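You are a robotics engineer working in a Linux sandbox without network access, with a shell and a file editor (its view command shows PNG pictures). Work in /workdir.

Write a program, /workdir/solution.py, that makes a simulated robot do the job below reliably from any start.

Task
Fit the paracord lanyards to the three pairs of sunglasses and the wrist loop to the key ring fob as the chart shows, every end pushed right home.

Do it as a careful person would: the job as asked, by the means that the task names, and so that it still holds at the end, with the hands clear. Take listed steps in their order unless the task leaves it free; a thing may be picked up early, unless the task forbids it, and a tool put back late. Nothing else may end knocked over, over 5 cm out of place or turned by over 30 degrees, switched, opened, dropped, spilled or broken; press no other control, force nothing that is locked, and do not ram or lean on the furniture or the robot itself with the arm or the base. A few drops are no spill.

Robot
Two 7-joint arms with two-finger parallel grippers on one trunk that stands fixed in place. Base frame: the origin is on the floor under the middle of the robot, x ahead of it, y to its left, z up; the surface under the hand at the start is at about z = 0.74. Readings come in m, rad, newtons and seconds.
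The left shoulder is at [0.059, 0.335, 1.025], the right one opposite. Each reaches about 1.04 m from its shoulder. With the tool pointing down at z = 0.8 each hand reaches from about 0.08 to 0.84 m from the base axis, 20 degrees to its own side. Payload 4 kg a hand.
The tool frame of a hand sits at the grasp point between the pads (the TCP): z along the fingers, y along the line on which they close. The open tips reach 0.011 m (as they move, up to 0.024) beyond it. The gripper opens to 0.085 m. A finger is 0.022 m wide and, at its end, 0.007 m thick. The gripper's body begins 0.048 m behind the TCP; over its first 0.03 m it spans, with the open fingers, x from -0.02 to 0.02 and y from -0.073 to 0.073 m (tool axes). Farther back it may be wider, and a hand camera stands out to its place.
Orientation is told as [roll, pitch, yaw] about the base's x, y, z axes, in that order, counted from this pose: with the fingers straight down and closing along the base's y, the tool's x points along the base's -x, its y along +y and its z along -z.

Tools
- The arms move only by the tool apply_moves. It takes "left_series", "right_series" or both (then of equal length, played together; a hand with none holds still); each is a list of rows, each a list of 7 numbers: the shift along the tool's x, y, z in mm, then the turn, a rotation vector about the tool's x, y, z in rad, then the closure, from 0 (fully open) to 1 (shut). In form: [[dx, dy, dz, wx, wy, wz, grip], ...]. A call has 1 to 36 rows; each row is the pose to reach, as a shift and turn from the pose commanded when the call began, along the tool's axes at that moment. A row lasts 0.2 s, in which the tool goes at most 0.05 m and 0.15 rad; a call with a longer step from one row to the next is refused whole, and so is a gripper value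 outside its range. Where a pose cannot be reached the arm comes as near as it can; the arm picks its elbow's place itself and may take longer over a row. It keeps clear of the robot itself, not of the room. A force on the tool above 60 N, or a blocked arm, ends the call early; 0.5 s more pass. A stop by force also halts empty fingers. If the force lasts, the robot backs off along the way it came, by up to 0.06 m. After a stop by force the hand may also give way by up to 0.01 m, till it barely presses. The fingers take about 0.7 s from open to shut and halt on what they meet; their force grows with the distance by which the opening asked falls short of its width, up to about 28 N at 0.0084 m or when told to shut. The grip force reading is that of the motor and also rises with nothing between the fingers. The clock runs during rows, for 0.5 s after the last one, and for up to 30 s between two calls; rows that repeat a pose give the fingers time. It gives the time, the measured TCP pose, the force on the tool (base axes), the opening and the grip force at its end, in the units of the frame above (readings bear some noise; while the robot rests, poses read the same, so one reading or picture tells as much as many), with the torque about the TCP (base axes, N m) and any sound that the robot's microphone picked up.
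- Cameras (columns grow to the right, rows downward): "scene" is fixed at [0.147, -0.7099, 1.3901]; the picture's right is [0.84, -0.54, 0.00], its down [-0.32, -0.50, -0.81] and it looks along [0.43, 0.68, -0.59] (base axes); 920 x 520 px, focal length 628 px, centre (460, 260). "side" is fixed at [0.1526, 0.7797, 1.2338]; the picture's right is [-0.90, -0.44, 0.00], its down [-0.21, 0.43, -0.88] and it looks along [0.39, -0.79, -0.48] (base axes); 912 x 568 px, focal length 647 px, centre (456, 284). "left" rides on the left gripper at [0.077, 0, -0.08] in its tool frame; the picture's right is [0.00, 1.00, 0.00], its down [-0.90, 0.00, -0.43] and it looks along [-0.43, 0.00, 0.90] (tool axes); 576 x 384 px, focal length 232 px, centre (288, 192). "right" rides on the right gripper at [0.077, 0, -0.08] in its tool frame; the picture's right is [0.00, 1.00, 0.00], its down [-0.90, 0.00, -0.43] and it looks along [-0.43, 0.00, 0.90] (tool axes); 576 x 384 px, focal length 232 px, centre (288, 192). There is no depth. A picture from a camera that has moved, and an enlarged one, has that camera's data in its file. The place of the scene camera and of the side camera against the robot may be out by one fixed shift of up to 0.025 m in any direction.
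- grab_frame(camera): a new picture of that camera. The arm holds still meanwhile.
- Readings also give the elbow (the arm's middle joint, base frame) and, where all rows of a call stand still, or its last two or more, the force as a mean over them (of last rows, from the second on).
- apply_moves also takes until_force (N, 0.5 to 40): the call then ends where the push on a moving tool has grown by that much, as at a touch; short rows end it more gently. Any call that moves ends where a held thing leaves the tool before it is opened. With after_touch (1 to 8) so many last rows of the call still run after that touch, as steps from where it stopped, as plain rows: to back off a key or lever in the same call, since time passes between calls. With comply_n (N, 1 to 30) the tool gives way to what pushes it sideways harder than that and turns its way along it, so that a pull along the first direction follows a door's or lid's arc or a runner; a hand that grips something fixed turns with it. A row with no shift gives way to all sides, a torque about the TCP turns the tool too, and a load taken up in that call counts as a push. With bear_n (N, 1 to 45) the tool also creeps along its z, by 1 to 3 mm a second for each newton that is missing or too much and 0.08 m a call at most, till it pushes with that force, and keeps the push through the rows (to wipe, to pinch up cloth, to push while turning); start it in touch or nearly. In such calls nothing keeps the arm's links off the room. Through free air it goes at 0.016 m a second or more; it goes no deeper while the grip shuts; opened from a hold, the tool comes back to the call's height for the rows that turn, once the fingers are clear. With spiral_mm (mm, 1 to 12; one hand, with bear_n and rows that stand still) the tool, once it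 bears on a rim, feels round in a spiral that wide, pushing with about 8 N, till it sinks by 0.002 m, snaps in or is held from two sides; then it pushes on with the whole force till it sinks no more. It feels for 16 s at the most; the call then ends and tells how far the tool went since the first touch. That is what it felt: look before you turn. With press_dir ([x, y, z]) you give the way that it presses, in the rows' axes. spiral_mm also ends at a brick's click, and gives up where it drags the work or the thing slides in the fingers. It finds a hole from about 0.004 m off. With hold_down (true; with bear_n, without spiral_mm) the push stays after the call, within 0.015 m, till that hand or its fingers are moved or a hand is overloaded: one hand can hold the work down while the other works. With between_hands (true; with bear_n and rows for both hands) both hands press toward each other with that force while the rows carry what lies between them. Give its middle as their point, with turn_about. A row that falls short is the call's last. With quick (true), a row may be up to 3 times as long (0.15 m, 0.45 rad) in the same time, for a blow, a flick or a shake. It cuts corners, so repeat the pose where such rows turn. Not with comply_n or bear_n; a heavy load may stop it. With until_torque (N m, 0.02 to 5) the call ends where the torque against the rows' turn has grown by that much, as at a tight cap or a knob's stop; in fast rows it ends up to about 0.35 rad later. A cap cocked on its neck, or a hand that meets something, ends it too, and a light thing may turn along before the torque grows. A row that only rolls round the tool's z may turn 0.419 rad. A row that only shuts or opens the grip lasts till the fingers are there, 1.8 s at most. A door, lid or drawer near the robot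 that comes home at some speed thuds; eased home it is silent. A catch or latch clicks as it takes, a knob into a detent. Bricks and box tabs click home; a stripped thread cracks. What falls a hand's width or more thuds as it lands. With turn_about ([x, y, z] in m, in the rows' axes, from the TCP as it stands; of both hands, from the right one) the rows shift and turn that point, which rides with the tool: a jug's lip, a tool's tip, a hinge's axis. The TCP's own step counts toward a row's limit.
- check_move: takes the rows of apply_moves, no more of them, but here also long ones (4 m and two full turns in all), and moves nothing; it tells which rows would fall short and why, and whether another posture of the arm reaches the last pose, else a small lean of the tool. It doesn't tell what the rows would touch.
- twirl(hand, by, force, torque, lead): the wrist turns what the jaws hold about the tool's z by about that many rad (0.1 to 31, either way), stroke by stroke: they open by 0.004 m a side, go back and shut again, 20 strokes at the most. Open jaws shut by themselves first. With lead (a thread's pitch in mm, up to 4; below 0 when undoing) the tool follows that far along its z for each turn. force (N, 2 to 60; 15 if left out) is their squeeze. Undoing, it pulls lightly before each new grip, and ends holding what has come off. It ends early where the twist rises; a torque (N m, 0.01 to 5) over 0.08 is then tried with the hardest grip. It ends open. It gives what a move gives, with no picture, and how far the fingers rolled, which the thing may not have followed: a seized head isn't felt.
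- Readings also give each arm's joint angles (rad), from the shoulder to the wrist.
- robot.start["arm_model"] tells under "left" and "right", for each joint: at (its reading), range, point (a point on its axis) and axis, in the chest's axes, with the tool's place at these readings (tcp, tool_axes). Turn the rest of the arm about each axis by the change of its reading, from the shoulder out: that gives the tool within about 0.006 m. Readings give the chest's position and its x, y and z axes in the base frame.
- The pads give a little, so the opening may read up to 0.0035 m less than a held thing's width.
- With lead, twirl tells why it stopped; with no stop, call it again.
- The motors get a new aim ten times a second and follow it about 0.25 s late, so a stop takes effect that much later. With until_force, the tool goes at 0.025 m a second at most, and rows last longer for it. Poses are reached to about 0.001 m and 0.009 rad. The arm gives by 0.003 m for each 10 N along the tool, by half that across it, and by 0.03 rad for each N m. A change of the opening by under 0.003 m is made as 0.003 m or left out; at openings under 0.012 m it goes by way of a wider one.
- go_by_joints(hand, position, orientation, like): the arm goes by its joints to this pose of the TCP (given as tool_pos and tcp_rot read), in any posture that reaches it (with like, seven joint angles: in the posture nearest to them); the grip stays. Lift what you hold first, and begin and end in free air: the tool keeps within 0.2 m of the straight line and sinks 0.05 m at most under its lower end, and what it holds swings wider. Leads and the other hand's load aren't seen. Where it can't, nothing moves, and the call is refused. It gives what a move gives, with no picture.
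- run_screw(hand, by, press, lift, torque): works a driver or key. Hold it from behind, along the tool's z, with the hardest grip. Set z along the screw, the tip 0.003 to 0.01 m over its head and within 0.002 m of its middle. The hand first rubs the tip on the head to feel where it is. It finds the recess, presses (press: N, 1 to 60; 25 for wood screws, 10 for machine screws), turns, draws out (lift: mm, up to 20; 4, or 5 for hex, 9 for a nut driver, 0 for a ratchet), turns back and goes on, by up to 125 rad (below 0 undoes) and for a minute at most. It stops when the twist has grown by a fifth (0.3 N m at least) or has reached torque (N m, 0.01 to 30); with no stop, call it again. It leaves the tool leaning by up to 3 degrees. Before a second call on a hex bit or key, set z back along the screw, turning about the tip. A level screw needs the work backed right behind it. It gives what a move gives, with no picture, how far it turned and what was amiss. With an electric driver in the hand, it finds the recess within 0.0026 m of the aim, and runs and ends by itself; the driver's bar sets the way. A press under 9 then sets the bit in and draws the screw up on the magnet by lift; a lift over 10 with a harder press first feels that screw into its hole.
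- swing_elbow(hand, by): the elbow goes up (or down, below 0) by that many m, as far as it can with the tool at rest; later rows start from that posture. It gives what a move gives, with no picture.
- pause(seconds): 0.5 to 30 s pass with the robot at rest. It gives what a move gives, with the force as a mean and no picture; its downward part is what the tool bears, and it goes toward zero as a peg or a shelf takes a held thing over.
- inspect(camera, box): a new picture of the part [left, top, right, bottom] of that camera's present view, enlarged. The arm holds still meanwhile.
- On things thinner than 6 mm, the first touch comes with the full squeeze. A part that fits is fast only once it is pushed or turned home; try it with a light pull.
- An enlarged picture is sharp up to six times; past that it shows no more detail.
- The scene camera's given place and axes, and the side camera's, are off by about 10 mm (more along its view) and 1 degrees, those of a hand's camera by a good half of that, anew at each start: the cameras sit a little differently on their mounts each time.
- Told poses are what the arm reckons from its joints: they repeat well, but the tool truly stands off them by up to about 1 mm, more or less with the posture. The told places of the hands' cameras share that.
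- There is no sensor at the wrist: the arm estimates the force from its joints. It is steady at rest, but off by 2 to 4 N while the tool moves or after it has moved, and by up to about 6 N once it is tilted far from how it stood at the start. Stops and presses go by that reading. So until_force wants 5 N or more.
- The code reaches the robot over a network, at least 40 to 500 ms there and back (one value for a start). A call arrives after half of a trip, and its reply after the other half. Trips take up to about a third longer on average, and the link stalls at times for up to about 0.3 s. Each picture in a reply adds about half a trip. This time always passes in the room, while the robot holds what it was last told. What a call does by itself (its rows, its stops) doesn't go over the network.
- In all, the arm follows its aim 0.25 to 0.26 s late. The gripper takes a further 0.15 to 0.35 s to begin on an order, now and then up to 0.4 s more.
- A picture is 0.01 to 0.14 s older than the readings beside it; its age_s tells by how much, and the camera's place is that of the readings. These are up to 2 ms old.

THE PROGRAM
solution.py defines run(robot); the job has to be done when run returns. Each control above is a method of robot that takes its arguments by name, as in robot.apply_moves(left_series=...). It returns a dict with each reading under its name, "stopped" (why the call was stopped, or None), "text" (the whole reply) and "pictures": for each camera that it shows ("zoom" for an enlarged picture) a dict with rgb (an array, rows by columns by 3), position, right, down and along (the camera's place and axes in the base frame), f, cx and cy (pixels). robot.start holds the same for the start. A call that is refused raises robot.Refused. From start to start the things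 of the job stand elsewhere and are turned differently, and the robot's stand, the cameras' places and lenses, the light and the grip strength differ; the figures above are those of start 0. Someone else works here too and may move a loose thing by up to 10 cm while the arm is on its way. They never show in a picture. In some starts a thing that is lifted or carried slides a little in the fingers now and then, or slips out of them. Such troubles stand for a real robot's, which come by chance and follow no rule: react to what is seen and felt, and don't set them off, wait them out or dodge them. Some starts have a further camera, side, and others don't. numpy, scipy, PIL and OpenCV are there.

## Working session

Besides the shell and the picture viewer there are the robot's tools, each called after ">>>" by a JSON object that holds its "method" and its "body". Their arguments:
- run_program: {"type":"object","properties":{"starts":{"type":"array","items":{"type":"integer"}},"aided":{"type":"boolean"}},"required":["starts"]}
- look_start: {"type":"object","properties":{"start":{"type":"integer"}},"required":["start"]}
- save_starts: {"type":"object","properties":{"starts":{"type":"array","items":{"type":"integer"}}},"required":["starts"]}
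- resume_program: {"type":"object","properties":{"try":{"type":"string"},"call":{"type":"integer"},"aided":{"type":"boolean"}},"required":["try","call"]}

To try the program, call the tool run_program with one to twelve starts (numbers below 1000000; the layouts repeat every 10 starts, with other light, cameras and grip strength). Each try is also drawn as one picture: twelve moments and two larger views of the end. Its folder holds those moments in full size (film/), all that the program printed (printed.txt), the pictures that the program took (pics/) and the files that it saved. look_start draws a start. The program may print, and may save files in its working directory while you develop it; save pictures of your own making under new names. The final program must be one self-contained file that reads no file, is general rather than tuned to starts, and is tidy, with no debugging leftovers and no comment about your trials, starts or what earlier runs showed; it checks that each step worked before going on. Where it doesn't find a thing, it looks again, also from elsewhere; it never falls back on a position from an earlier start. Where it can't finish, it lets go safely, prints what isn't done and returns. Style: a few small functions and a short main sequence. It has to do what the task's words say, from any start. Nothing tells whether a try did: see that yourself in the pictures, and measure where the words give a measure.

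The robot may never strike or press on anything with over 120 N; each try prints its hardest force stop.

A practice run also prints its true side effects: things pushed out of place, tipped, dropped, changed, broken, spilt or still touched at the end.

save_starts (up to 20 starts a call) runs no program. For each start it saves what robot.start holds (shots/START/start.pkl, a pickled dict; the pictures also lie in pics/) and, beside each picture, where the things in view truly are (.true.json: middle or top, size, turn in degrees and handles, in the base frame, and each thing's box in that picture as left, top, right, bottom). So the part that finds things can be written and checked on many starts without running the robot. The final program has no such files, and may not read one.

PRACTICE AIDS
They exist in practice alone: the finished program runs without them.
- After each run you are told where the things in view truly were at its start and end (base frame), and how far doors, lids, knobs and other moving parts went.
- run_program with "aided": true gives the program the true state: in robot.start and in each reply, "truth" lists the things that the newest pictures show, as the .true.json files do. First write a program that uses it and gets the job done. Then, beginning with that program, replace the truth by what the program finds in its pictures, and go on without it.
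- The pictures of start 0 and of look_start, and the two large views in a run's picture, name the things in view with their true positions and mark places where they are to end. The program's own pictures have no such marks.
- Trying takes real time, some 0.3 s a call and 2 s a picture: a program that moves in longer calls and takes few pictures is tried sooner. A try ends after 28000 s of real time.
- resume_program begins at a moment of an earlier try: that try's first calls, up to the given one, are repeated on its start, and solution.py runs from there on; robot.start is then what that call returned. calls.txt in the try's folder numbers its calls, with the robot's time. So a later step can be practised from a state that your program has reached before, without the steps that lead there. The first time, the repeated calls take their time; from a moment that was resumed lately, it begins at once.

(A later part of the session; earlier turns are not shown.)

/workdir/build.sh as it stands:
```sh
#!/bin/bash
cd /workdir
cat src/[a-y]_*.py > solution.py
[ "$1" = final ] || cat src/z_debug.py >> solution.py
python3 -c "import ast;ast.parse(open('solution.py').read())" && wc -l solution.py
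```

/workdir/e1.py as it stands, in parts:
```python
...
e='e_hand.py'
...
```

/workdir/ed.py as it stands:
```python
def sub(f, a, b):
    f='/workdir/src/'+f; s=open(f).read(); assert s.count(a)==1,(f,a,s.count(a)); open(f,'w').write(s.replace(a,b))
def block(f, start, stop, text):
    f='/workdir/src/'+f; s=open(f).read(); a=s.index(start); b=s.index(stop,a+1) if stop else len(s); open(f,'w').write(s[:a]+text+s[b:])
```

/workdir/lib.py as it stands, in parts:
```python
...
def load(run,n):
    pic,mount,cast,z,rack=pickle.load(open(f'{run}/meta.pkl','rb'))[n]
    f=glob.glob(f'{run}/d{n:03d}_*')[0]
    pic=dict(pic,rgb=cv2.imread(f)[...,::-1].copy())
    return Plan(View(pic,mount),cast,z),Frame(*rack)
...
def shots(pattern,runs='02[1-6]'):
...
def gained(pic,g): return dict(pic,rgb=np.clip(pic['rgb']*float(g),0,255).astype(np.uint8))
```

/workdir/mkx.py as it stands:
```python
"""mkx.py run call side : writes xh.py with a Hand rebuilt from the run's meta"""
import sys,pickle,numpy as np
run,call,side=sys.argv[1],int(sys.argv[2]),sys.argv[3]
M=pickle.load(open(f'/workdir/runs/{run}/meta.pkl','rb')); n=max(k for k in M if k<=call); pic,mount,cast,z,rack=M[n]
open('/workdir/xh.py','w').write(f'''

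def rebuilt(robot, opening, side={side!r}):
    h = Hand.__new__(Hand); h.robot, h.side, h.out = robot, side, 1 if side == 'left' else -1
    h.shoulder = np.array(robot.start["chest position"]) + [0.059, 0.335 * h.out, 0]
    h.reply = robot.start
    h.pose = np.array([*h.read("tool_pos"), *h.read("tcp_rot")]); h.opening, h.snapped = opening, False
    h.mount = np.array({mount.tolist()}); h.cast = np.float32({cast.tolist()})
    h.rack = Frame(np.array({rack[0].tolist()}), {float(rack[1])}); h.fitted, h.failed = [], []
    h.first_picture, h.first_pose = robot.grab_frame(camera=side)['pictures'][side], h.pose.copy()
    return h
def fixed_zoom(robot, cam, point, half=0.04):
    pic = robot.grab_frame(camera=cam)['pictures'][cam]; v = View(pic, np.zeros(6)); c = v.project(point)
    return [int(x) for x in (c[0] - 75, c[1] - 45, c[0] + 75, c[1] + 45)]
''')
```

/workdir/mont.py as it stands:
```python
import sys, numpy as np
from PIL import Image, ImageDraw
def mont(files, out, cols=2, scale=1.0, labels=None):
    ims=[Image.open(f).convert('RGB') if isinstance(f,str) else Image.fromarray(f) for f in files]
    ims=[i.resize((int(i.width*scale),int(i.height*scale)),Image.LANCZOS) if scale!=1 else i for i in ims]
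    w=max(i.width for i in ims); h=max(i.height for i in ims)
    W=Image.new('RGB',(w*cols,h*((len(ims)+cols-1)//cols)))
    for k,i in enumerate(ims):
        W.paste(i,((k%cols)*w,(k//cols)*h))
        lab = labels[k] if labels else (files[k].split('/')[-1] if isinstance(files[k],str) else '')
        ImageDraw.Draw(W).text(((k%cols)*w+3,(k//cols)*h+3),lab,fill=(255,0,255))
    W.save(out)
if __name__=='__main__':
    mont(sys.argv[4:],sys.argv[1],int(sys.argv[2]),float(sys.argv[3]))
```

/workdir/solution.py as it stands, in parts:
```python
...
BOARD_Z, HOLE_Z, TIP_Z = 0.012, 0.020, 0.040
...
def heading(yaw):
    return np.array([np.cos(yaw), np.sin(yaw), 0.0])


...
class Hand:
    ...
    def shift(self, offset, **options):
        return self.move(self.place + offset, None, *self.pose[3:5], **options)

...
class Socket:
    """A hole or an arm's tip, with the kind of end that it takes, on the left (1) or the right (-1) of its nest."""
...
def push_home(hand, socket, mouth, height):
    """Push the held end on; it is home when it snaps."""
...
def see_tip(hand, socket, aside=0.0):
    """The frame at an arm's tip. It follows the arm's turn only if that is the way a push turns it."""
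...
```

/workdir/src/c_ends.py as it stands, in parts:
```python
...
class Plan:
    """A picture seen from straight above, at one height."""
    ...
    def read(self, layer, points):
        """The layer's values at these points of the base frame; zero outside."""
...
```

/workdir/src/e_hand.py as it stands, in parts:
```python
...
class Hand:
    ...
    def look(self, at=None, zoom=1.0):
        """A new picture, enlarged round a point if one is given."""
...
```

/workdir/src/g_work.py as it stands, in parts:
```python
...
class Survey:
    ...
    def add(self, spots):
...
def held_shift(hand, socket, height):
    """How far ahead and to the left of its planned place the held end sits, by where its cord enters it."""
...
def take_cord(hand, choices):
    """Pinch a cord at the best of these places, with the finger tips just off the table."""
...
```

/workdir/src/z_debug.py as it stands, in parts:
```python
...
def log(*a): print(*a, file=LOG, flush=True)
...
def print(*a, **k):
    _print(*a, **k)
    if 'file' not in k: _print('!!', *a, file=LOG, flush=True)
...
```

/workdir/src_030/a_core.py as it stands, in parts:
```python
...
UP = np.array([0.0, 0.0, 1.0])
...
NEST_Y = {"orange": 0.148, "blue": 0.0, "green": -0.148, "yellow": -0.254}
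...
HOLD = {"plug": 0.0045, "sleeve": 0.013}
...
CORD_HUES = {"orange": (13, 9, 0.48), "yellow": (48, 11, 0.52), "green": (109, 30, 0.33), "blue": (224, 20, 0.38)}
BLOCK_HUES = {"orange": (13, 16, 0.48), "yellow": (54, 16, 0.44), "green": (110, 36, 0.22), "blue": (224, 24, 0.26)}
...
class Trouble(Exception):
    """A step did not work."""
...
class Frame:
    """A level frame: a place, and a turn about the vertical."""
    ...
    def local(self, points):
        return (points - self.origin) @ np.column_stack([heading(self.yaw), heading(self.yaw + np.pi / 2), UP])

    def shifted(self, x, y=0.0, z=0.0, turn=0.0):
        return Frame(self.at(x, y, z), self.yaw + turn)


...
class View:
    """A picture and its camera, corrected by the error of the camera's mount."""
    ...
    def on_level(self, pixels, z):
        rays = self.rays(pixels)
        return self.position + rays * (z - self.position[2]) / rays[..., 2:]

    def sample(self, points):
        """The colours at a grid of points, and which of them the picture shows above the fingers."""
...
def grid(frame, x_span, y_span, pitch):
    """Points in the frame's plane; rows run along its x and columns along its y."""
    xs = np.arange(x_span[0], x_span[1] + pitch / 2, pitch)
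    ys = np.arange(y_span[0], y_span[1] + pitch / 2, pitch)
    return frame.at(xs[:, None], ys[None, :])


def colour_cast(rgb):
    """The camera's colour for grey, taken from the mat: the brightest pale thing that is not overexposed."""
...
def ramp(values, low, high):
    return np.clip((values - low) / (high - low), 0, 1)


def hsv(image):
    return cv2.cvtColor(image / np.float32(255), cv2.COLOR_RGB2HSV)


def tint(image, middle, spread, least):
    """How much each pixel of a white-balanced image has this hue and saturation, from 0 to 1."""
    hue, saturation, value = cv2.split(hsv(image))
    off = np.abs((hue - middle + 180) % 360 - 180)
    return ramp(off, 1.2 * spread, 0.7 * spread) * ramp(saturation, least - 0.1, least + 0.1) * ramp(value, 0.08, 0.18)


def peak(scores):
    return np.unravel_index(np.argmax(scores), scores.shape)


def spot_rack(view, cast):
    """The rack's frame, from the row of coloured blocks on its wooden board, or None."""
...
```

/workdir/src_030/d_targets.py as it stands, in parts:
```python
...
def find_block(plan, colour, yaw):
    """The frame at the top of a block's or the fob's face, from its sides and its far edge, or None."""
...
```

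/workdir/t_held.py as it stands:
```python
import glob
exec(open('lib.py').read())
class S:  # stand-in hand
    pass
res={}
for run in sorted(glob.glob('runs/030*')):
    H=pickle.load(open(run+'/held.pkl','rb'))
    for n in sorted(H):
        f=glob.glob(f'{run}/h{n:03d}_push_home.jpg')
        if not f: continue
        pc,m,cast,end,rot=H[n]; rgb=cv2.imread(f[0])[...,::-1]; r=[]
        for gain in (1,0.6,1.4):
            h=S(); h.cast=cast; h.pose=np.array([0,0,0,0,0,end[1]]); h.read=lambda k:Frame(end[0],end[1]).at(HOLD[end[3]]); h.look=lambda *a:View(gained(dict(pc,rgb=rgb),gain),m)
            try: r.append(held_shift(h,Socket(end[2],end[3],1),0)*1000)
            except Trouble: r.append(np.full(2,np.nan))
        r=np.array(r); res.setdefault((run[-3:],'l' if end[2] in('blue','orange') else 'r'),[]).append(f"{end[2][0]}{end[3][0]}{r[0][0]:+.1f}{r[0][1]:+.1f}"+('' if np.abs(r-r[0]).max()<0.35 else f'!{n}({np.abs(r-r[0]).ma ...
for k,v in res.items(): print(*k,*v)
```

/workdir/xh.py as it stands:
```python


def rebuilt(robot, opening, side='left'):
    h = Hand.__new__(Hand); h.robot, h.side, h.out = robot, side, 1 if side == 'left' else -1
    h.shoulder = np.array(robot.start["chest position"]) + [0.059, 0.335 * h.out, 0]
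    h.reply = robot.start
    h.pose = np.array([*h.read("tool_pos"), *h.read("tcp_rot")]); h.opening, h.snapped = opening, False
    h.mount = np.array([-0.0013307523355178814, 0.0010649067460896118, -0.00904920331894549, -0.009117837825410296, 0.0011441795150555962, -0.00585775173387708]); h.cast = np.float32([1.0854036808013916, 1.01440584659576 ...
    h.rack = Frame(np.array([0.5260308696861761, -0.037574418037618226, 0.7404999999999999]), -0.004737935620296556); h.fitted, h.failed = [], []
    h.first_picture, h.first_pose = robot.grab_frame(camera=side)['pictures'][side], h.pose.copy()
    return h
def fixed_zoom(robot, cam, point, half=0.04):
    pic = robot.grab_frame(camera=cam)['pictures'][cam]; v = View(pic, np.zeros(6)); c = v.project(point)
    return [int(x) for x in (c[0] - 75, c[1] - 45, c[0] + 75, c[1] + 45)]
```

View /workdir/v/m.png

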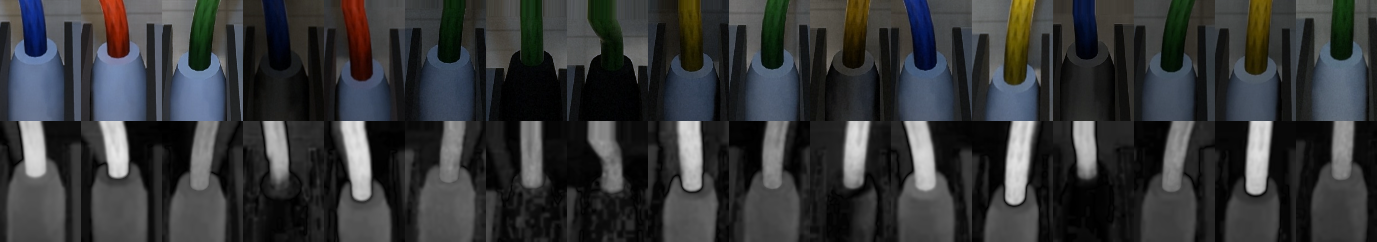

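```bash
cd /workdir; cp src_030/c_ends.py src/c_ends.py; cat > e2.py <<'EOF'
from ed import *
g='g_work.py'
block(g,'def held_shift(','def take_cord(','''def held_shift(hand, socket, height):
    """How far ahead and to the left of its planned place the held end sits, by where its cord enters it."""
    rear = Frame(hand.read("tool_pos") - height * UP, hand.pose[5]).shifted(-HOLD[socket.kind])
    entry = find_entry(hand.look(rear.origin, 5), hand.cast, rear, socket.colour)
    if entry is None:
        raise Trouble(f"the {socket} has slid in the fingers")
    return rear.local(entry)[:2]


''')
open('/workdir/src/c_ends.py','a').write('''

def find_entry(view, cast, guess, colour):
    """The point where the cord enters an end that lies in the shade between the fingers, or None."""
    points = grid(guess, (-0.009, 0.009), (-0.0044, 0.0044), 0.0002)
    image = cv2.GaussianBlur(view.sample(points)[0] / cast, (0, 0), 1.2)
    pure = cv2.cvtColor(np.float32([[[CORD_HUES[colour][0], 1, 1]]]), cv2.COLOR_HSV2RGB)[0, 0]
    vivid = image @ (pure - pure.mean()) / (image.max(2) + 6)
    level = max(np.percentile(vivid, 92), 0.2)
    cord = ramp(vivid / level, 0.55, 0.75)
    rows = cord.mean(1) > 0.2
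    stop = np.argmin(rows)
    stub = slice(stop - 10, stop)
    return np.tensordot(cord[stub], points[stub]) / cord[stub].sum() if stop >= 10 else None
''')
EOF
python3 e2.py; ./build.sh; sed -i 's/<0.35/<0.6/' t_held.py; python3 t_held.py
```

```text
1171 solution.py
107 l bp-2.0-1.0 bs+0.2-0.5 bp-1.0-0.8 bs-0.3-0.7 op-2.0-0.6 os-0.8-1.1 op-1.4-0.4 os-0.4-0.8
107 r gp+0.4-0.6 gs-1.0-1.0 gp-0.8-0.8 gs-1.2-0.4 yp+1.4-0.6 yp-0.4-0.8
110 l bp-1.6-0.7 bs+1.8-0.7 bp-0.2-0.9!113(0.8) bs+1.0-0.5 op+1.2-0.2 os+2.0-0.3 op+2.4-0.6 os+1.0-0.6
110 r gp-1.2+0.7 gs+0.0+1.1 gp+1.0+0.3 gs+0.8+1.0 yp+0.6+0.8 yp+0.6+0.7
111 l bs-0.8-0.9 bp+1.0-0.3 bp+2.0-0.8 bs+1.1-0.5 op+1.6-0.8!192(0.6) os+2.4-0.8 op+1.0-0.7 os+0.8-0.9
111 r gp+0.0+0.6 gs+0.4+0.8 gp-0.2+0.6 gs+1.1+0.8 gs-0.4+0.9 yp-0.4+0.6 yp+0.9+0.5
117 l bp-1.0-0.6 bs+0.1-0.4 bp-0.4-0.5 bs-0.8-0.7 op-0.2-0.5 os-1.2-0.7
117 r gp-1.2-0.8 gs-0.8-0.9 gp-0.6-0.5 gs-0.6-0.4 yp+0.4-0.3 yp+0.4-0.6
126 l bp-2.2-0.2 bs-0.8-0.5 bp-1.2-0.2 bs-1.1-0.3 op-1.0-0.1 os-0.8-0.5 op-1.8-0.3 os-0.8-0.2
126 r gp-0.6-0.5 gs-0.2-0.6 gp+1.0-0.7 gs-1.8-0.1 yp-0.4-0.5 yp-1.0-1.0
129 l bp+0.6-1.2 bs+2.1-1.1 bs+0.8-1.1 bs-0.6-1.2 bs-0.1-1.3 bs-0.2-1.0 bs-0.7-1.1 op+1.2-1.1 os+0.8-1.5 op+2.0-1.4 os+0.8-1.5
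129 r gp+3.2+0.5 gs+1.5+0.4 gp+0.8+0.7 gs+0.2+0.8 yp+3.2+0.5 yp+2.2+0.1
132 l bp-2.4-1.3 bs+0.2-1.3 bp+0.2-1.2 bs+0.6-1.0 op+1.0-1.0 os+0.6-1.2
132 r gp+0.6-0.6 gs-0.2-0.3 gp+1.2-0.5 gs+0.6-0.1 yp+1.2+0.1 yp+0.6-0.5
133 l bp+0.2+1.2 bs+0.2+1.2 bp+2.2+1.5 bs+0.2+0.8 os-0.2+1.3 op-0.4+1.3 op+1.2+1.2 os+0.0+1.2
133 r gp-1.8+1.0 gs-0.5+0.7 gp-1.3+0.8 gs-1.0+0.8 yp-0.8+1.1 yp-0.2+1.2
```

```bash
cd /workdir; cat > e3.py <<'EOF'
from ed import *
sub('c_ends.py','''    rows = cord.mean(1) > 0.2
    stop = np.argmin(rows)
    stub = slice(stop - 10, stop)
    return np.tensordot(cord[stub], points[stub]) / cord[stub].sum() if stop >= 10 else None
''','''    last = np.argmax(np.cumsum(cord.mean(1) - 0.15))
    stub = slice(last - 10, last)
    return np.tensordot(cord[stub], points[stub]) / cord[stub].sum() if 10 <= last < len(cord) - 1 else None
''')
EOF
python3 e3.py; ./build.sh; python3 t_held.py | grep -c '!'; python3 t_held.py | sed -n '3,4p;11p'
cat > x.py <<'EOF'

def run(robot):
    h = rebuilt(robot, 0); s = Socket('blue', 'sleeve', -1)
    height = h.read('tool_pos')[2] - h.rack.origin[2] - TIP_Z + 0.0003
    h.shift(-0.005 * heading(0))
    push_home(h, s, see_tip(h, s, aside=0.035), height)
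EOF
python3 mkx.py 030_start129 223 left; cat xh.py x.py >> solution.py
```

```text
1170 solution.py
1
110 l bp-1.8-0.7 bs+1.8-0.7 bp-0.0-0.9!113(0.8) bs+0.9-0.5 op+1.1-0.2 os+1.8-0.3 op+2.4-0.6 os+0.8-0.6
110 r gp-1.3+0.7 gs-0.1+1.1 gp+0.9+0.3 gs+0.7+1.0 yp+0.6+0.8 yp+0.5+0.7
129 l bp+0.5-1.2 bs+1.9-1.1 bs+0.7-1.1 bs-0.7-1.2 bs-0.1-1.3 bs-0.3-1.0 bs-0.7-1.1 op+1.1-1.1 os+0.6-1.5 op+1.9-1.4 os+0.7-1.5
```

>>> {"method": "resume_program", "body": {"try": "030_start129", "call": 223}}

```text
start 129: the program ran to its end; ended at 413 s after 11 calls; force stops 0; side effects: none; picture: runs/034_start129/film.png
truly, at the start (base frame, m): orange lanyard cord middle [0.603, 0.33, 0.743]; orange cord sleeve middle [0.753, 0.319, 0.746], turned -93.0 degrees; orange cord plug middle [0.454, 0.336, 0.746], turned -93.0 degrees; orange lanyard cord middle [0.624, 0.291, 0.743]; orange cord plug middle [0.475, 0.305, 0.746], turned -96.0 degrees; orange cord sleeve middle [0.773, 0.274, 0.746], turned -96.0 degrees; blue lanyard cord middle [0.667, 0.238, 0.744]; blue cord sleeve middle [0.807, 0.213, 0.746], turned -95.0 degrees; blue cord plug middle [0.531, 0.246, 0.746], turned -89.0 degrees; blue lanyard cord middle [0.61, 0.224, 0.743]; blue cord plug middle [0.462, 0.214, 0.746], turned -87.0 degrees; blue cord sleeve middle [0.759, 0.232, 0.746], turned -85.0 degrees; green lanyard cord middle [0.61, -0.382, 0.747]; green cord sleeve middle [0.697, -0.375, 0.746], turned -82.0 degrees; green cord plug middle [0.505, -0.363, 0.746], turned -94.0 degrees; green lanyard cord middle [0.543, -0.359, 0.743]
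truly, at the end (base frame, m): orange lanyard cord middle [0.603, 0.33, 0.743]; orange cord sleeve middle [0.753, 0.319, 0.746], turned -93.0 degrees; orange cord plug middle [0.454, 0.336, 0.746], turned -93.0 degrees; orange lanyard cord middle [0.624, 0.291, 0.743]; orange cord plug middle [0.475, 0.305, 0.746], turned -96.0 degrees; orange cord sleeve middle [0.773, 0.274, 0.746], turned -96.0 degrees; blue lanyard cord middle [0.667, 0.233, 0.743]; blue cord sleeve middle [0.806, 0.213, 0.746], turned -95.0 degrees; blue cord plug middle [0.531, 0.246, 0.746], turned -89.0 degrees; blue lanyard cord middle [0.462, -0.07, 0.752]; blue cord plug middle [0.521, -0.05, 0.76], turned 90.0 degrees; blue cord sleeve middle [0.526, -0.106, 0.779], turned -139.0 degrees; green lanyard cord middle [0.61, -0.382, 0.747]; green cord sleeve middle [0.697, -0.375, 0.746], turned -82.0 degrees; green cord plug middle [0.505, -0.363, 0.746], turned -94.0 degrees; green lanyard cord middle [0.543, -0.359, 0.743]
```

```bash
cd /workdir; cut -c1-200 runs/034_start129/log.txt; ls runs/034_start129
```

```text
c4 < see_tip F[  2.6 -68.2  40. ]10
c4 > push_home (right blue sleeve, F[  2.6 -68.2  40. ]10, 20.3)
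c4 > line_up (right blue sleeve, F[  2.6 -68.2  40. ]10, 20.3)
   held [-0.7 -1.1] h20.3
   c7 t403 move l [-22.4 -71.   59.8] err [-0.1 -0.5  0.5] yaw0.17 w12.0 F [-0.4 -2.2 -3.3] 
c7 < line_up F[-22.5 -71.5  60.3]10
   c8 t410 move l [ -0.3 -68.8  59. ] err [27.   6.   1.3] yaw0.17 w12.0 F [-2.2 -2.4 -1.9]  heard: snap stopped in row 30 (left hand): FORCE
calls.txt
d004_see_tip.jpg
film
film.png
h006.jpg
log.txt
meta.pkl
pics
printed.txt
solution.py
```

```bash
cd /workdir; ./build.sh; cat summ.py
```

```text
1170 solution.py
import sys,glob,re
for run in sorted(sum((glob.glob(f'/workdir/runs/{p}*') for p in sys.argv[1:]),[])):
    L=open(run+'/log.txt').read().split('\n'); out=[]; c=''
    for l in L:
        m=re.match(r' *(c\d+)',l)
        if m: c=m.group(1)
        if l.startswith('!!') or 'NOT OK' in l: out.append(c+' '+l.strip()[:150])
        elif re.search('> (fetch_cord|draw_end)',l): out.append(l[:60])
    print(run[14:], 'snaps',sum('snap' in l and 'heard' in l for l in L), 'thuds', sum('thud' in l for l in L)); 
    for o in out[:14]: print('   ',o)
```

>>> {"method": "run_program", "body": {"starts": [117,129,132,104,105,108]}}

```text
start 117: the program ran to its end; ended at 879 s after 520 calls; force stops 0; side effects: none; picture: runs/035_start117/film.png
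truly, at the start (base frame, m): orange lanyard cord middle [0.682, 0.334, 0.743]; orange cord sleeve middle [0.833, 0.334, 0.746], turned -89.0 degrees; orange cord plug middle [0.533, 0.329, 0.746], turned -89.0 degrees; orange lanyard cord middle [0.717, 0.269, 0.743]; orange cord plug middle [0.568, 0.27, 0.746], turned -91.0 degrees; orange cord sleeve middle [0.867, 0.266, 0.746], turned -91.0 degrees; blue lanyard cord middle [0.668, 0.249, 0.743]; blue cord sleeve middle [0.818, 0.25, 0.746], turned -90.0 degrees; blue cord plug middle [0.519, 0.25, 0.746], turned -90.0 degrees; blue lanyard cord middle [0.682, 0.204, 0.743]; blue cord plug middle [0.533, 0.208, 0.746], turned -92.0 degrees; blue cord sleeve middle [0.833, 0.198, 0.746], turned -92.0 degrees; green lanyard cord middle [0.707, -0.33, 0.743]; green cord sleeve middle [0.858, -0.332, 0.746], turned -91.0 degrees; green cord plug middle [0.558, -0.327, 0.746], turned -91.0 degrees; green lanyard cord middle [0.641, -0.428, 0.743]
truly, at the end (base frame, m): orange lanyard cord middle [0.546, 0.143, 0.752]; orange cord sleeve middle [0.617, 0.169, 0.78], turned 30.0 degrees; orange cord plug middle [0.621, 0.123, 0.76], turned 92.0 degrees; orange lanyard cord middle [0.579, 0.052, 0.759]; orange cord plug middle [0.621, 0.098, 0.76], turned 91.0 degrees; orange cord sleeve middle [0.613, 0.057, 0.779], turned 176.0 degrees; blue lanyard cord middle [0.545, -0.001, 0.752]; blue cord sleeve middle [0.615, 0.019, 0.78], turned -68.0 degrees; blue cord plug middle [0.621, -0.024, 0.76], turned 91.0 degrees; blue lanyard cord middle [0.555, -0.064, 0.751]; blue cord plug middle [0.621, -0.049, 0.76], turned 90.0 degrees; blue cord sleeve middle [0.615, -0.093, 0.78], turned 89.0 degrees; green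 lanyard cord middle [0.556, -0.13, 0.751]; green cord sleeve middle [0.61, -0.135, 0.78], turned 150.0 degrees; green cord plug middle [0.621, -0.171, 0.76], turned 89.0 degrees; green lanyard cord middle [0.549, -0.217, 0.752]
right hand: the end is not between the fingers
All ends are home.

start 129: the program ran to its end; ended at 632 s after 341 calls; force stops 0; side effects: none; picture: runs/035_start129/film.png
truly, at the start (base frame, m): orange lanyard cord middle [0.603, 0.33, 0.743]; orange cord sleeve middle [0.753, 0.319, 0.746], turned -93.0 degrees; orange cord plug middle [0.454, 0.336, 0.746], turned -93.0 degrees; orange lanyard cord middle [0.624, 0.291, 0.743]; orange cord plug middle [0.475, 0.305, 0.746], turned -96.0 degrees; orange cord sleeve middle [0.773, 0.274, 0.746], turned -96.0 degrees; blue lanyard cord middle [0.667, 0.238, 0.744]; blue cord sleeve middle [0.807, 0.213, 0.746], turned -95.0 degrees; blue cord plug middle [0.531, 0.246, 0.746], turned -89.0 degrees; blue lanyard cord middle [0.61, 0.224, 0.743]; blue cord plug middle [0.462, 0.214, 0.746], turned -87.0 degrees; blue cord sleeve middle [0.759, 0.232, 0.746], turned -85.0 degrees; green lanyard cord middle [0.61, -0.382, 0.747]; green cord sleeve middle [0.697, -0.375, 0.746], turned -82.0 degrees; green cord plug middle [0.505, -0.363, 0.746], turned -94.0 degrees; green lanyard cord middle [0.543, -0.359, 0.743]
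truly, at the end (base frame, m): orange lanyard cord middle [0.445, 0.147, 0.752]; orange cord sleeve middle [0.516, 0.167, 0.78], turned -64.0 degrees; orange cord plug middle [0.521, 0.123, 0.76], turned 91.0 degrees; orange lanyard cord middle [0.454, 0.083, 0.751]; orange cord plug middle [0.521, 0.098, 0.76], turned 91.0 degrees; orange cord sleeve middle [0.515, 0.055, 0.78], turned 103.0 degrees; blue lanyard cord middle [0.444, 0.0, 0.752]; blue cord sleeve middle [0.516, 0.019, 0.78], turned -68.0 degrees; blue cord plug middle [0.521, -0.025, 0.76], turned 91.0 degrees; blue lanyard cord middle [0.454, -0.063, 0.751]; blue cord plug middle [0.521, -0.049, 0.76], turned 91.0 degrees; blue cord sleeve middle [0.515, -0.093, 0.78], turned 89.0 degrees; green lanyard cord middle [0.61, -0.382, 0.747]; green cord sleeve middle [0.697, -0.375, 0.746], turned -82.0 degrees; green cord plug middle [0.505, -0.363, 0.746], turned -94.0 degrees; green lanyard cord middle [0.543, -0.359, 0.743]
right hand: the rack is not in sight
right hand: the rack is not in sight
right hand: the rack is not in sight
right hand: the rack is not in sight
right hand: the rack is not in sight
right hand: the rack is not in sight
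right hand: the rack is not in sight
right hand: the rack is not in sight
Not fitted: left green sleeve, left green plug, right green plug, right green sleeve, left yellow plug, right yellow plug

start 132: the program ran to its end; ended at 863 s after 443 calls; force stops 0; side effects: none; picture: runs/035_start132/film.png
truly, at the start (base frame, m): orange lanyard cord middle [0.557, 0.391, 0.743]; orange cord sleeve middle [0.707, 0.383, 0.746], turned -92.0 degrees; orange cord plug middle [0.407, 0.395, 0.746], turned -92.0 degrees; orange lanyard cord middle [0.634, 0.244, 0.743]; orange cord plug middle [0.484, 0.246, 0.746], turned -91.0 degrees; orange cord sleeve middle [0.784, 0.24, 0.746], turned -91.0 degrees; blue lanyard cord middle [0.555, 0.335, 0.743]; blue cord sleeve middle [0.704, 0.313, 0.746], turned -99.0 degrees; blue cord plug middle [0.408, 0.359, 0.746], turned -99.0 degrees; blue lanyard cord middle [0.623, 0.275, 0.743]; blue cord plug middle [0.474, 0.274, 0.746], turned -90.0 degrees; blue cord sleeve middle [0.774, 0.274, 0.746], turned -90.0 degrees; green lanyard cord middle [0.599, -0.288, 0.743]; green cord sleeve middle [0.749, -0.294, 0.746], turned -93.0 degrees; green cord plug middle [0.45, -0.279, 0.746], turned -93.0 degrees; green lanyard cord middle [0.541, -0.315, 0.743]
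truly, at the end (base frame, m): orange lanyard cord middle [0.446, 0.197, 0.752]; orange cord sleeve middle [0.518, 0.219, 0.78], turned -66.0 degrees; orange cord plug middle [0.521, 0.173, 0.76], turned 92.0 degrees; orange lanyard cord middle [0.454, 0.133, 0.751]; orange cord plug middle [0.521, 0.148, 0.76], turned 92.0 degrees; orange cord sleeve middle [0.513, 0.107, 0.78], turned 86.0 degrees; blue lanyard cord middle [0.445, 0.048, 0.752]; blue cord sleeve middle [0.517, 0.071, 0.78], turned -40.0 degrees; blue cord plug middle [0.521, 0.026, 0.76], turned 91.0 degrees; blue lanyard cord middle [0.451, -0.015, 0.751]; blue cord plug middle [0.521, 0.001, 0.76], turned 91.0 degrees; blue cord sleeve middle [0.514, -0.041, 0.78], turned 83.0 degrees; green lanyard cord middle [0.454, -0.101, 0.751]; green cord sleeve middle [0.517, -0.077, 0.78], turned -120.0 degrees; green cord plug middle [0.521, -0.122, 0.76], turned 89.0 degrees; green lanyard cord middle [0.444, -0.172, 0.752]
All ends are home.

start 104: the program ran to its end; ended at 772 s after 423 calls; force stops 0; side effects: none; picture: runs/035_start104/film.png
truly, at the start (base frame, m): orange lanyard cord middle [0.493, 0.44, 0.744]; orange cord sleeve middle [0.606, 0.458, 0.746], turned 156.0 degrees; orange cord plug middle [0.403, 0.444, 0.746], turned 163.0 degrees; orange lanyard cord middle [0.439, 0.433, 0.744]; orange cord plug middle [0.393, 0.414, 0.746], turned 3.0 degrees; orange cord sleeve middle [0.454, 0.326, 0.746], turned -145.0 degrees; blue lanyard cord middle [0.593, 0.395, 0.743]; blue cord sleeve middle [0.722, 0.448, 0.746], turned -74.0 degrees; blue cord plug middle [0.458, 0.352, 0.746], turned -65.0 degrees; blue lanyard cord middle [0.527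, 0.294, 0.743]; blue cord plug middle [0.378, 0.292, 0.746], turned -90.0 degrees; blue cord sleeve middle [0.678, 0.293, 0.746], turned -90.0 degrees; green lanyard cord middle [0.45, -0.228, 0.743]; green cord sleeve middle [0.598, -0.257, 0.746], turned -101.0 degrees; green cord plug middle [0.304, -0.199, 0.746], turned -101.0 degrees; green lanyard cord middle [0.523, -0.299, 0.743]
truly, at the end (base frame, m): orange lanyard cord middle [0.345, 0.246, 0.753]; orange cord sleeve middle [0.417, 0.268, 0.78], turned 89.0 degrees; orange cord plug middle [0.421, 0.224, 0.76], turned 89.0 degrees; orange lanyard cord middle [0.345, 0.171, 0.751]; orange cord plug middle [0.421, 0.199, 0.76], turned 90.0 degrees; orange cord sleeve middle [0.413, 0.157, 0.78], turned 85.0 degrees; blue lanyard cord middle [0.345, 0.101, 0.752]; blue cord sleeve middle [0.417, 0.12, 0.78], turned -88.0 degrees; blue cord plug middle [0.421, 0.075, 0.76], turned 91.0 degrees; blue lanyard cord middle [0.354, 0.038, 0.751]; blue cord plug middle [0.421, 0.05, 0.76], turned 91.0 degrees; blue cord sleeve middle [0.413, 0.009, 0.78], turned -110.0 degrees; green lanyard cord middle [0.373, -0.07, 0.745]; green cord sleeve middle [0.403, -0.167, 0.746], turned -2.0 degrees; green cord plug middle [0.421, -0.072, 0.76], turned 89.0 degrees; green lanyard cord middle [0.521, -0.295, 0.743]
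right hand: no cord lies where it can be taken
right hand: no cord lies where it can be taken
right hand: no cord lies where it can be taken
right hand: no cord lies where it can be taken
right hand: no cord lies where it can be taken
right hand: no cord lies where it can be taken
right hand: no cord lies where it can be taken
right hand: no cord lies where it can be taken
Not fitted: left green sleeve, right green plug, right green sleeve

start 105: the program ran to its end; ended at 878 s after 504 calls; force stops 0; side effects: none; picture: runs/035_start105/film.png
truly, at the start (base frame, m): orange lanyard cord middle [0.685, 0.345, 0.743]; orange cord sleeve middle [0.836, 0.35, 0.746], turned -87.0 degrees; orange cord plug middle [0.537, 0.335, 0.746], turned -87.0 degrees; orange lanyard cord middle [0.768, 0.278, 0.743]; orange cord plug middle [0.621, 0.303, 0.746], turned -100.0 degrees; orange cord sleeve middle [0.916, 0.25, 0.746], turned -100.0 degrees; blue lanyard cord middle [0.699, 0.242, 0.743]; blue cord sleeve middle [0.85, 0.243, 0.746], turned -90.0 degrees; blue cord plug middle [0.55, 0.244, 0.746], turned -90.0 degrees; blue lanyard cord middle [0.672, 0.202, 0.743]; blue cord plug middle [0.524, 0.213, 0.746], turned -94.0 degrees; blue cord sleeve middle [0.822, 0.19, 0.746], turned -94.0 degrees; green lanyard cord middle [0.84, -0.351, 0.744]; green cord sleeve middle [0.883, -0.44, 0.746], turned -107.0 degrees; green cord plug middle [0.932, -0.297, 0.746], turned 84.0 degrees; green lanyard cord middle [0.691, -0.366, 0.743]
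truly, at the end (base frame, m): orange lanyard cord middle [0.545, 0.148, 0.752]; orange cord sleeve middle [0.617, 0.169, 0.78], turned 46.0 degrees; orange cord plug middle [0.621, 0.123, 0.76], turned 92.0 degrees; orange lanyard cord middle [0.554, 0.084, 0.751]; orange cord plug middle [0.621, 0.098, 0.76], turned 91.0 degrees; orange cord sleeve middle [0.613, 0.057, 0.78], turned -98.0 degrees; blue lanyard cord middle [0.544, 0.0, 0.752]; blue cord sleeve middle [0.615, 0.019, 0.78], turned 77.0 degrees; blue cord plug middle [0.621, -0.025, 0.76], turned 91.0 degrees; blue lanyard cord middle [0.554, -0.063, 0.751]; blue cord plug middle [0.621, -0.05, 0.76], turned 91.0 degrees; blue cord sleeve middle [0.615, -0.093, 0.78], turned -156.0 degrees; green lanyard cord middle [0.549, -0.202, 0.752]; green cord sleeve middle [0.616, -0.241, 0.78], turned -90.0 degrees; green cord plug middle [0.621, -0.197, 0.76], turned -156.0 degrees; green lanyard cord middle [0.554, -0.171, 0.751]
All ends are home.

start 108: the program ran to its end; ended at 866 s after 439 calls; force stops 0; side effects: none; picture: runs/035_start108/film.png
truly, at the start (base frame, m): orange lanyard cord middle [0.692, 0.412, 0.748]; orange cord sleeve middle [0.794, 0.306, 0.749], turned 22.0 degrees; orange cord plug middle [0.566, 0.485, 0.746], turned -100.0 degrees; orange lanyard cord middle [0.773, 0.462, 0.743]; orange cord plug middle [0.627, 0.45, 0.746], turned -85.0 degrees; orange cord sleeve middle [0.918, 0.483, 0.746], turned -84.0 degrees; blue lanyard cord middle [0.645, 0.422, 0.743]; blue cord sleeve middle [0.795, 0.413, 0.746], turned -94.0 degrees; blue cord plug middle [0.496, 0.434, 0.746], turned -94.0 degrees; blue lanyard cord middle [0.73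, 0.377, 0.743]; blue cord plug middle [0.581, 0.377, 0.746], turned -91.0 degrees; blue cord sleeve middle [0.88, 0.374, 0.746], turned -91.0 degrees; green lanyard cord middle [0.678, -0.19, 0.743]; green cord sleeve middle [0.829, -0.195, 0.746], turned -92.0 degrees; green cord plug middle [0.53, -0.183, 0.746], turned -92.0 degrees; green lanyard cord middle [0.708, -0.266, 0.744]
truly, at the end (base frame, m): orange lanyard cord middle [0.554, 0.236, 0.751]; orange cord sleeve middle [0.615, 0.206, 0.78], turned 89.0 degrees; orange cord plug middle [0.621, 0.248, 0.76], turned 90.0 degrees; orange lanyard cord middle [0.545, 0.3, 0.751]; orange cord plug middle [0.621, 0.273, 0.76], turned 90.0 degrees; orange cord sleeve middle [0.616, 0.318, 0.78], turned 22.0 degrees; blue lanyard cord middle [0.545, 0.15, 0.752]; blue cord sleeve middle [0.616, 0.17, 0.78], turned 73.0 degrees; blue cord plug middle [0.621, 0.125, 0.76], turned 90.0 degrees; blue lanyard cord middle [0.554, 0.087, 0.751]; blue cord plug middle [0.621, 0.101, 0.76], turned 90.0 degrees; blue cord sleeve middle [0.614, 0.058, 0.78], turned 92.0 degrees; green lanyard cord middle [0.553, 0.005, 0.751]; green cord sleeve middle [0.615, 0.021, 0.78], turned -89.0 degrees; green cord plug middle [0.621, -0.021, 0.76], turned 89.0 degrees; green lanyard cord middle [0.545, -0.068, 0.753]
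All ends are home.
```

```bash
cd /workdir; python3 summ.py 035 | cut -c1-110 | grep -v "no cord\|not in sight"; grep -c "> line_up" runs/035*/log.txt; grep -A14 "fit_first_end ((left green" runs/035_start104/log.txt | cut -c1-220 | head -5; grep -A7 "fit_second_end (left green" runs/035_start104/log.txt | cut -c1-220 | head -9; python3 mont.py v/m.png 3 0.8 $(ls runs/035_start129/pics/*_right.png | sed -n 2,6p) runs/035_start104/end.jpg
```

```text
035_start104 snaps 11 thuds 0
    c320 > draw_end (survey, paths, [  -0.  -135.5   20. ])
    c325 > draw_end (survey, paths, [  -0.  -135.5   20. ])
    c330 > draw_end (survey, paths, [  -0.  -135.5   20. ])
    c335 > draw_end (survey, paths, [  -0.  -135.5   20. ])
    c340 > draw_end (survey, paths, [  -0.  -135.5   20. ])
    c345 > draw_end (survey, paths, [  -0.  -135.5   20. ])
    c350 > draw_end (survey, paths, [  -0.  -135.5   20. ])
035_start105 snaps 14 thuds 0
    c287 > fetch_cord (survey, green)
    c367 > fetch_cord (survey, green)
    c495 !! All ends are home.
035_start108 snaps 14 thuds 0
    c430 !! All ends are home.
035_start117 snaps 14 thuds 0
    c348 !! right hand: the end is not between the fingers
    c365 > fetch_cord (survey, green)
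    c511 !! All ends are home.
035_start129 snaps 8 thuds 0
    c334 !! Not fitted: left green sleeve, left green plug, right green plug, right green sleeve, left yellow 
035_start132 snaps 14 thuds 0
    c434 !! All ends are home.
runs/035_start104/log.txt:11
runs/035_start105/log.txt:14
runs/035_start108/log.txt:14
runs/035_start117/log.txt:15
runs/035_start129/log.txt:8
runs/035_start132/log.txt:15
c283 > fit_first_end ((left green sleeve, left green plug))
survey [285, 287, 290] gp[  -3 -281]112/1.00c0.45X gp[-106 -264]170/1.00c0.00 yp[-112 -321]157/1.00c0.00 yp[ 116 -412]-23/1.00c0.00 gs[ 157 -316]-11/0.97c0.00X
c293 < see_block F[  -0.  -147.2   28. ]0
c293 < see_socket F[  -0.  -134.7   20.3]0
   c298 t548 move r [-111.3 -263.3   25.9] err [ 0.3  0.2 -0.2] yaw-3.33 w17.6 F [-0.1 -1.1  2.4] 
c317 > fit_second_end (left green sleeve, left green plug)
   c319 t589 move r [ -55.7 -250.6  206.6] err [ 2.7  0.1 -0.6] yaw-0.00 w18.0 F [ 0.3 -1.2  1.5] 
survey [320] gp[  -5 -285]121/1.00c0.23X yp[-112 -320]160/1.00c0.00 gs[ -28 -215]-70/0.93c0.00X
c320 > draw_end (survey, paths, [  -0.  -135.5   20. ])
c320 > take_cord (<filter object at 0x7fe0a39c6f20>)
!! right hand: no cord lies where it can be taken
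c320 > back_out ()
c323 > fit_second_end (left green sleeve, left green plug)
survey [325] gp[  -5 -285]122/1.00c0.22X yp[-112 -320]159/1.00c0.00 gs[ -27 -215]-70/0.93c0.00X
```

View /workdir/v/m.png

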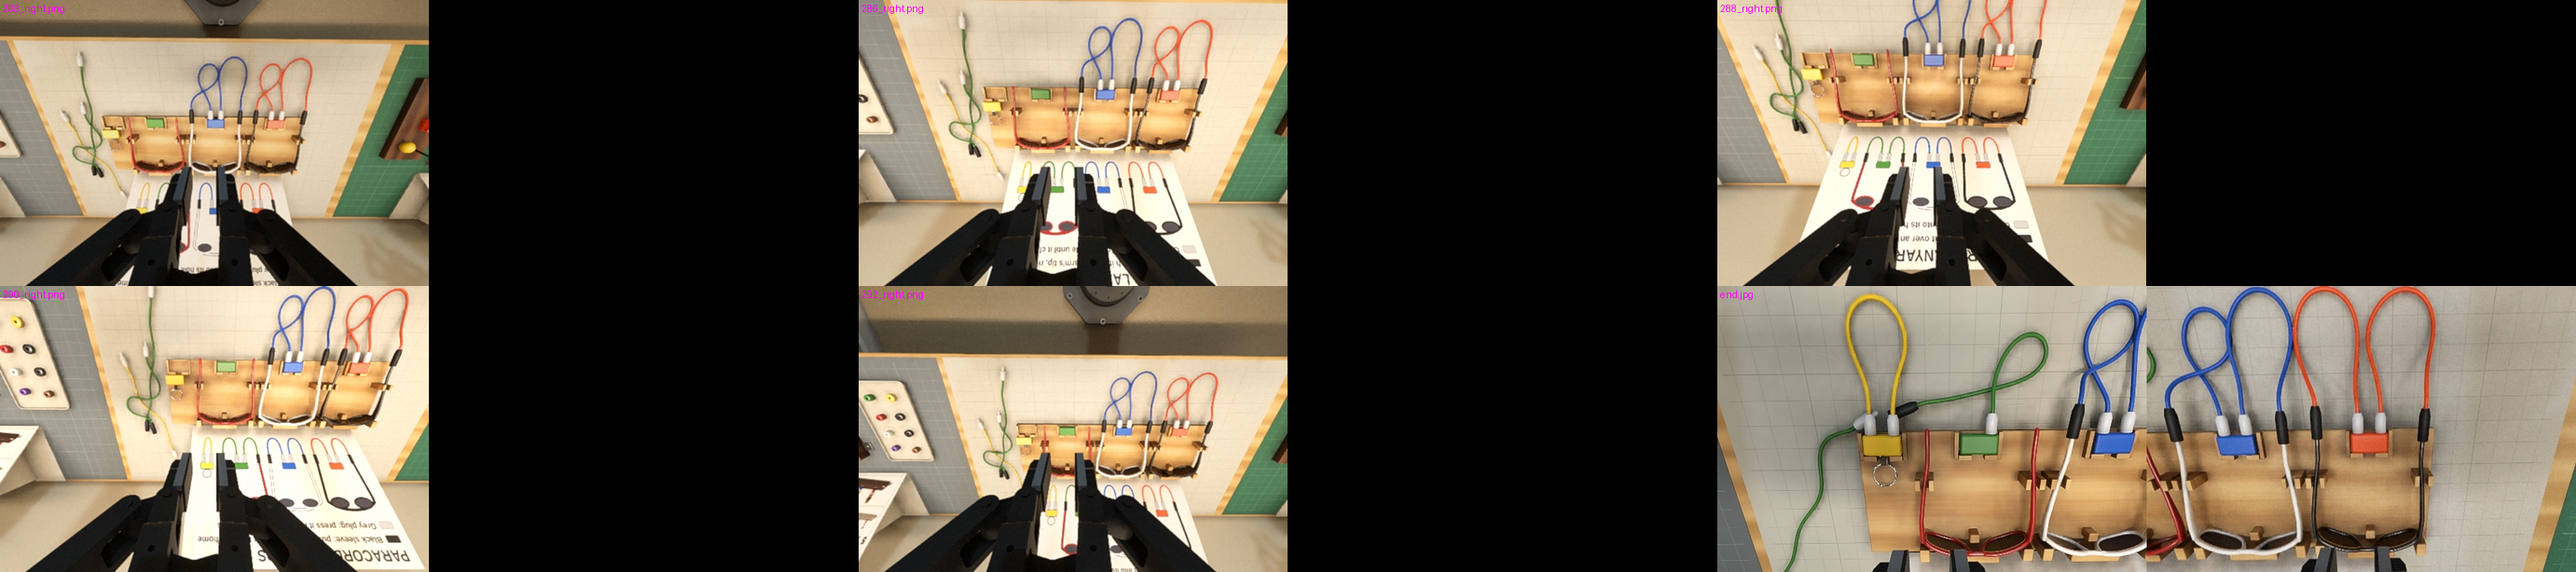

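```bash
cd /workdir; cat > t_land.py <<'EOF'
import sys,glob,re,numpy as np
num=lambda s:np.array([float(x) for x in re.findall(r'-?\d+\.?\d*',s)])
R=[]
for run in sorted(sum((glob.glob(f'runs/{p}*') for p in sys.argv[1:]),[])):
    L=open(run+'/log.txt').read().split('\n'); land=None
    for i,l in enumerate(L):
        m=re.search(r'> lay_out \(F\[(.*?)\](-?\d+)',l)
        if m: land=(num(m[1]),float(m[2]))
        m=re.search(r'> fit_second_end \(\w+ (\w)\w+ (\w)',l)
        if m and land:
            s=[x for x in L[i:i+4] if x.startswith('survey')]
            E=[(num(a)[:2],float(b)) for a,b in re.findall(m[1]+m[2]+r'\[(.*?)\](-?\d+)/',s[0])] if s else []
            if E:
                p,a=min(E,key=lambda e:np.linalg.norm(e[0]-land[0][:2])); o=np.sign(land[1])
                R.append((land[0][0],p[0]-land[0][0],(p[1]-land[0][1])*o,((a-land[1]+180)%360-180)*o,p[0]))
            land=None
R=np.array(R); np.set_printoptions(precision=0,suppress=True,linewidth=200)
print(len(R)); 
for k,n in enumerate(('plan x','dx','dy out','turn','x')): print(n,np.percentile(R[:,k],[0,2,10,50,90,98,100]))
EOF
python3 t_land.py 026 030 035
cat > t_rack.py <<'EOF'
exec(open('lib.py').read())
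def pic(f):
    d={k:np.array(v) for k,v in json.load(open(f[:-3]+'json')).items()}; d['rgb']=cv2.imread(f)[...,::-1].copy(); return d
for f in sorted(glob.glob('runs/035_start129/pics/*_right.png'))[1:6]:
    p=pic(f); v=View(p,np.zeros(6)); cast=colour_cast(v.rgb); r=spot_rack(v,cast); out=[]
    for c in ('orange','blue','green'):
        pts=grid(Frame(np.array([0.537,-0.037+NEST_Y[c],0.768]),0.),(-.03,.03),(-.04,.04),.002); im=v.sample(pts)[0]
        h=hsv(im/cast); hue=BLOCK_HUES[c][0]; t=cv2.blur(tint(im/cast,hue,BLOCK_HUES[c][1]*0.8,0.2),(17,9)); k=peak(t); out.append((c[0],im[k].round(),h[k].round(2)))
    print(cast.round(2),r and r.origin*1000,*[f'{a} {b} h{c[0]:.0f} s{c[1]:.2f}' for a,b,c in out])
EOF
python3 t_rack.py
```

```text
119
plan x [-115. -101.  -75.  -75.  -75.  -69.  -55.]
dx [-39. -22.  -6.   0.   4.  17.  36.]
dy out [-49. -33. -24. -16. -14. -12. -11.]
turn [-28. -17.  -6.  -3.  -1.   2.  16.]
x [-140. -114.  -86.  -75.  -71.  -58.  -19.]
[1.1 1.  0.9] None o [245. 161. 123.] h14 s0.37 b [139. 163. 215.] h223 s0.48 g [142. 187.  99.] h106 s0.39
[1.1 1.  0.9] [797. -32. 740.] o [255. 172. 129.] h16 s0.36 b [133. 156. 219.] h225 s0.52 g [133. 170.  93.] h106 s0.36
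[1.1 1.  0.9] None o [255. 165. 125.] h13 s0.38 b [146. 159. 208.] h226 s0.45 g [152. 186. 111.] h109 s0.31
[1.1 1.  0.9] None o [188.  66.  23.] h16 s0.84 b [147. 178. 244.] h223 s0.53 g [192. 217. 141.] h108 s0.24
[1.1 1.  0.9] [526.1 -57.2 740. ] o [254. 154. 111.] h15 s0.45 b [103. 148. 225.] h221 s0.64 g [155. 205. 107.] h106 s0.40
```

```bash
cd /workdir; cat > t_rack.py <<'EOF'
exec(open('lib.py').read())
import re
def pic(f):
    d={k:np.array(v) for k,v in json.load(open(f[:-3]+'json')).items()}; d['rgb']=cv2.imread(f)[...,::-1].copy(); return d
RX={0:(.477,.015),1:(.526,-.088),2:(.526,.01),3:(.476,.063),4:(.425,.066),5:(.625,-.038),7:(.625,-.038),6:(.575,.062),8:(.627,.113),9:(.525,-.037)}
P=[]
for run in sorted(glob.glob('runs/03[05]_*')):
    for side in ('left','right'):
        seen=set()
        for f in sorted(glob.glob(f'{run}/pics/*_{side}.png'))[1:]:
            p=pic(f); k=tuple(p['position'].round(2))
            if abs(p['position'][2]-1.16)<0.004 and k not in seen and len(seen)<5: seen.add(k); P.append((f[5:-4],p,RX[int(run[-1])]))
B=[s for s in shots('see_block','03[05]') if abs(s[5].local(View(s[1],s[2]).on_level([288,192],s[4]))[1]-0.148)<0.03]
print(len(P),len(B))
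for hues in eval(sys.argv[1]):
    BLOCK_HUES['orange']=hues; out=[]
    for g in (0.6,1,1.3):
        ok=no=bad=0
        for n,p,t in P:
            v=View(gained(p,g),np.zeros(6)); r=spot_rack(v,colour_cast(v.rgb))
            if not r: no+=1
            elif np.linalg.norm(r.origin[:2]-t)<0.035: ok+=1
            else: bad+=1
        bo=bn=bb=0
        for n,p,m,cast,z,rack in B:
            b=find_block(Plan(View(gained(p,g),m),cast,z),'orange',rack.yaw); b1=find_block(Plan(View(p,m),cast,z),'orange',rack.yaw)
            if not b or not b1: bn+=1
            elif np.linalg.norm(b.origin-b1.origin)<0.0007: bo+=1
            else: bb+=1
        out.append(f'g{g} rack {ok}/{no}/{bad} block {bo}/{bn}/{bb}')
    print(hues,*out,sep=' | ',flush=True)
EOF
(timeout 560 python3 t_rack.py "[(13,16,0.48)]" & timeout 560 python3 t_rack.py "[(12,13,0.33)]"; wait)
```

```text
64 40
(13, 16, 0.48) | g0.6 rack 55/8/1 block 35/0/5 | g1 rack 55/8/1 block 40/0/0 | g1.3 rack 37/27/0 block 29/0/11
64 40
(12, 13, 0.33) | g0.6 rack 64/0/0 block 39/0/1 | g1 rack 64/0/0 block 40/0/0 | g1.3 rack 42/22/0 block 30/0/10
```

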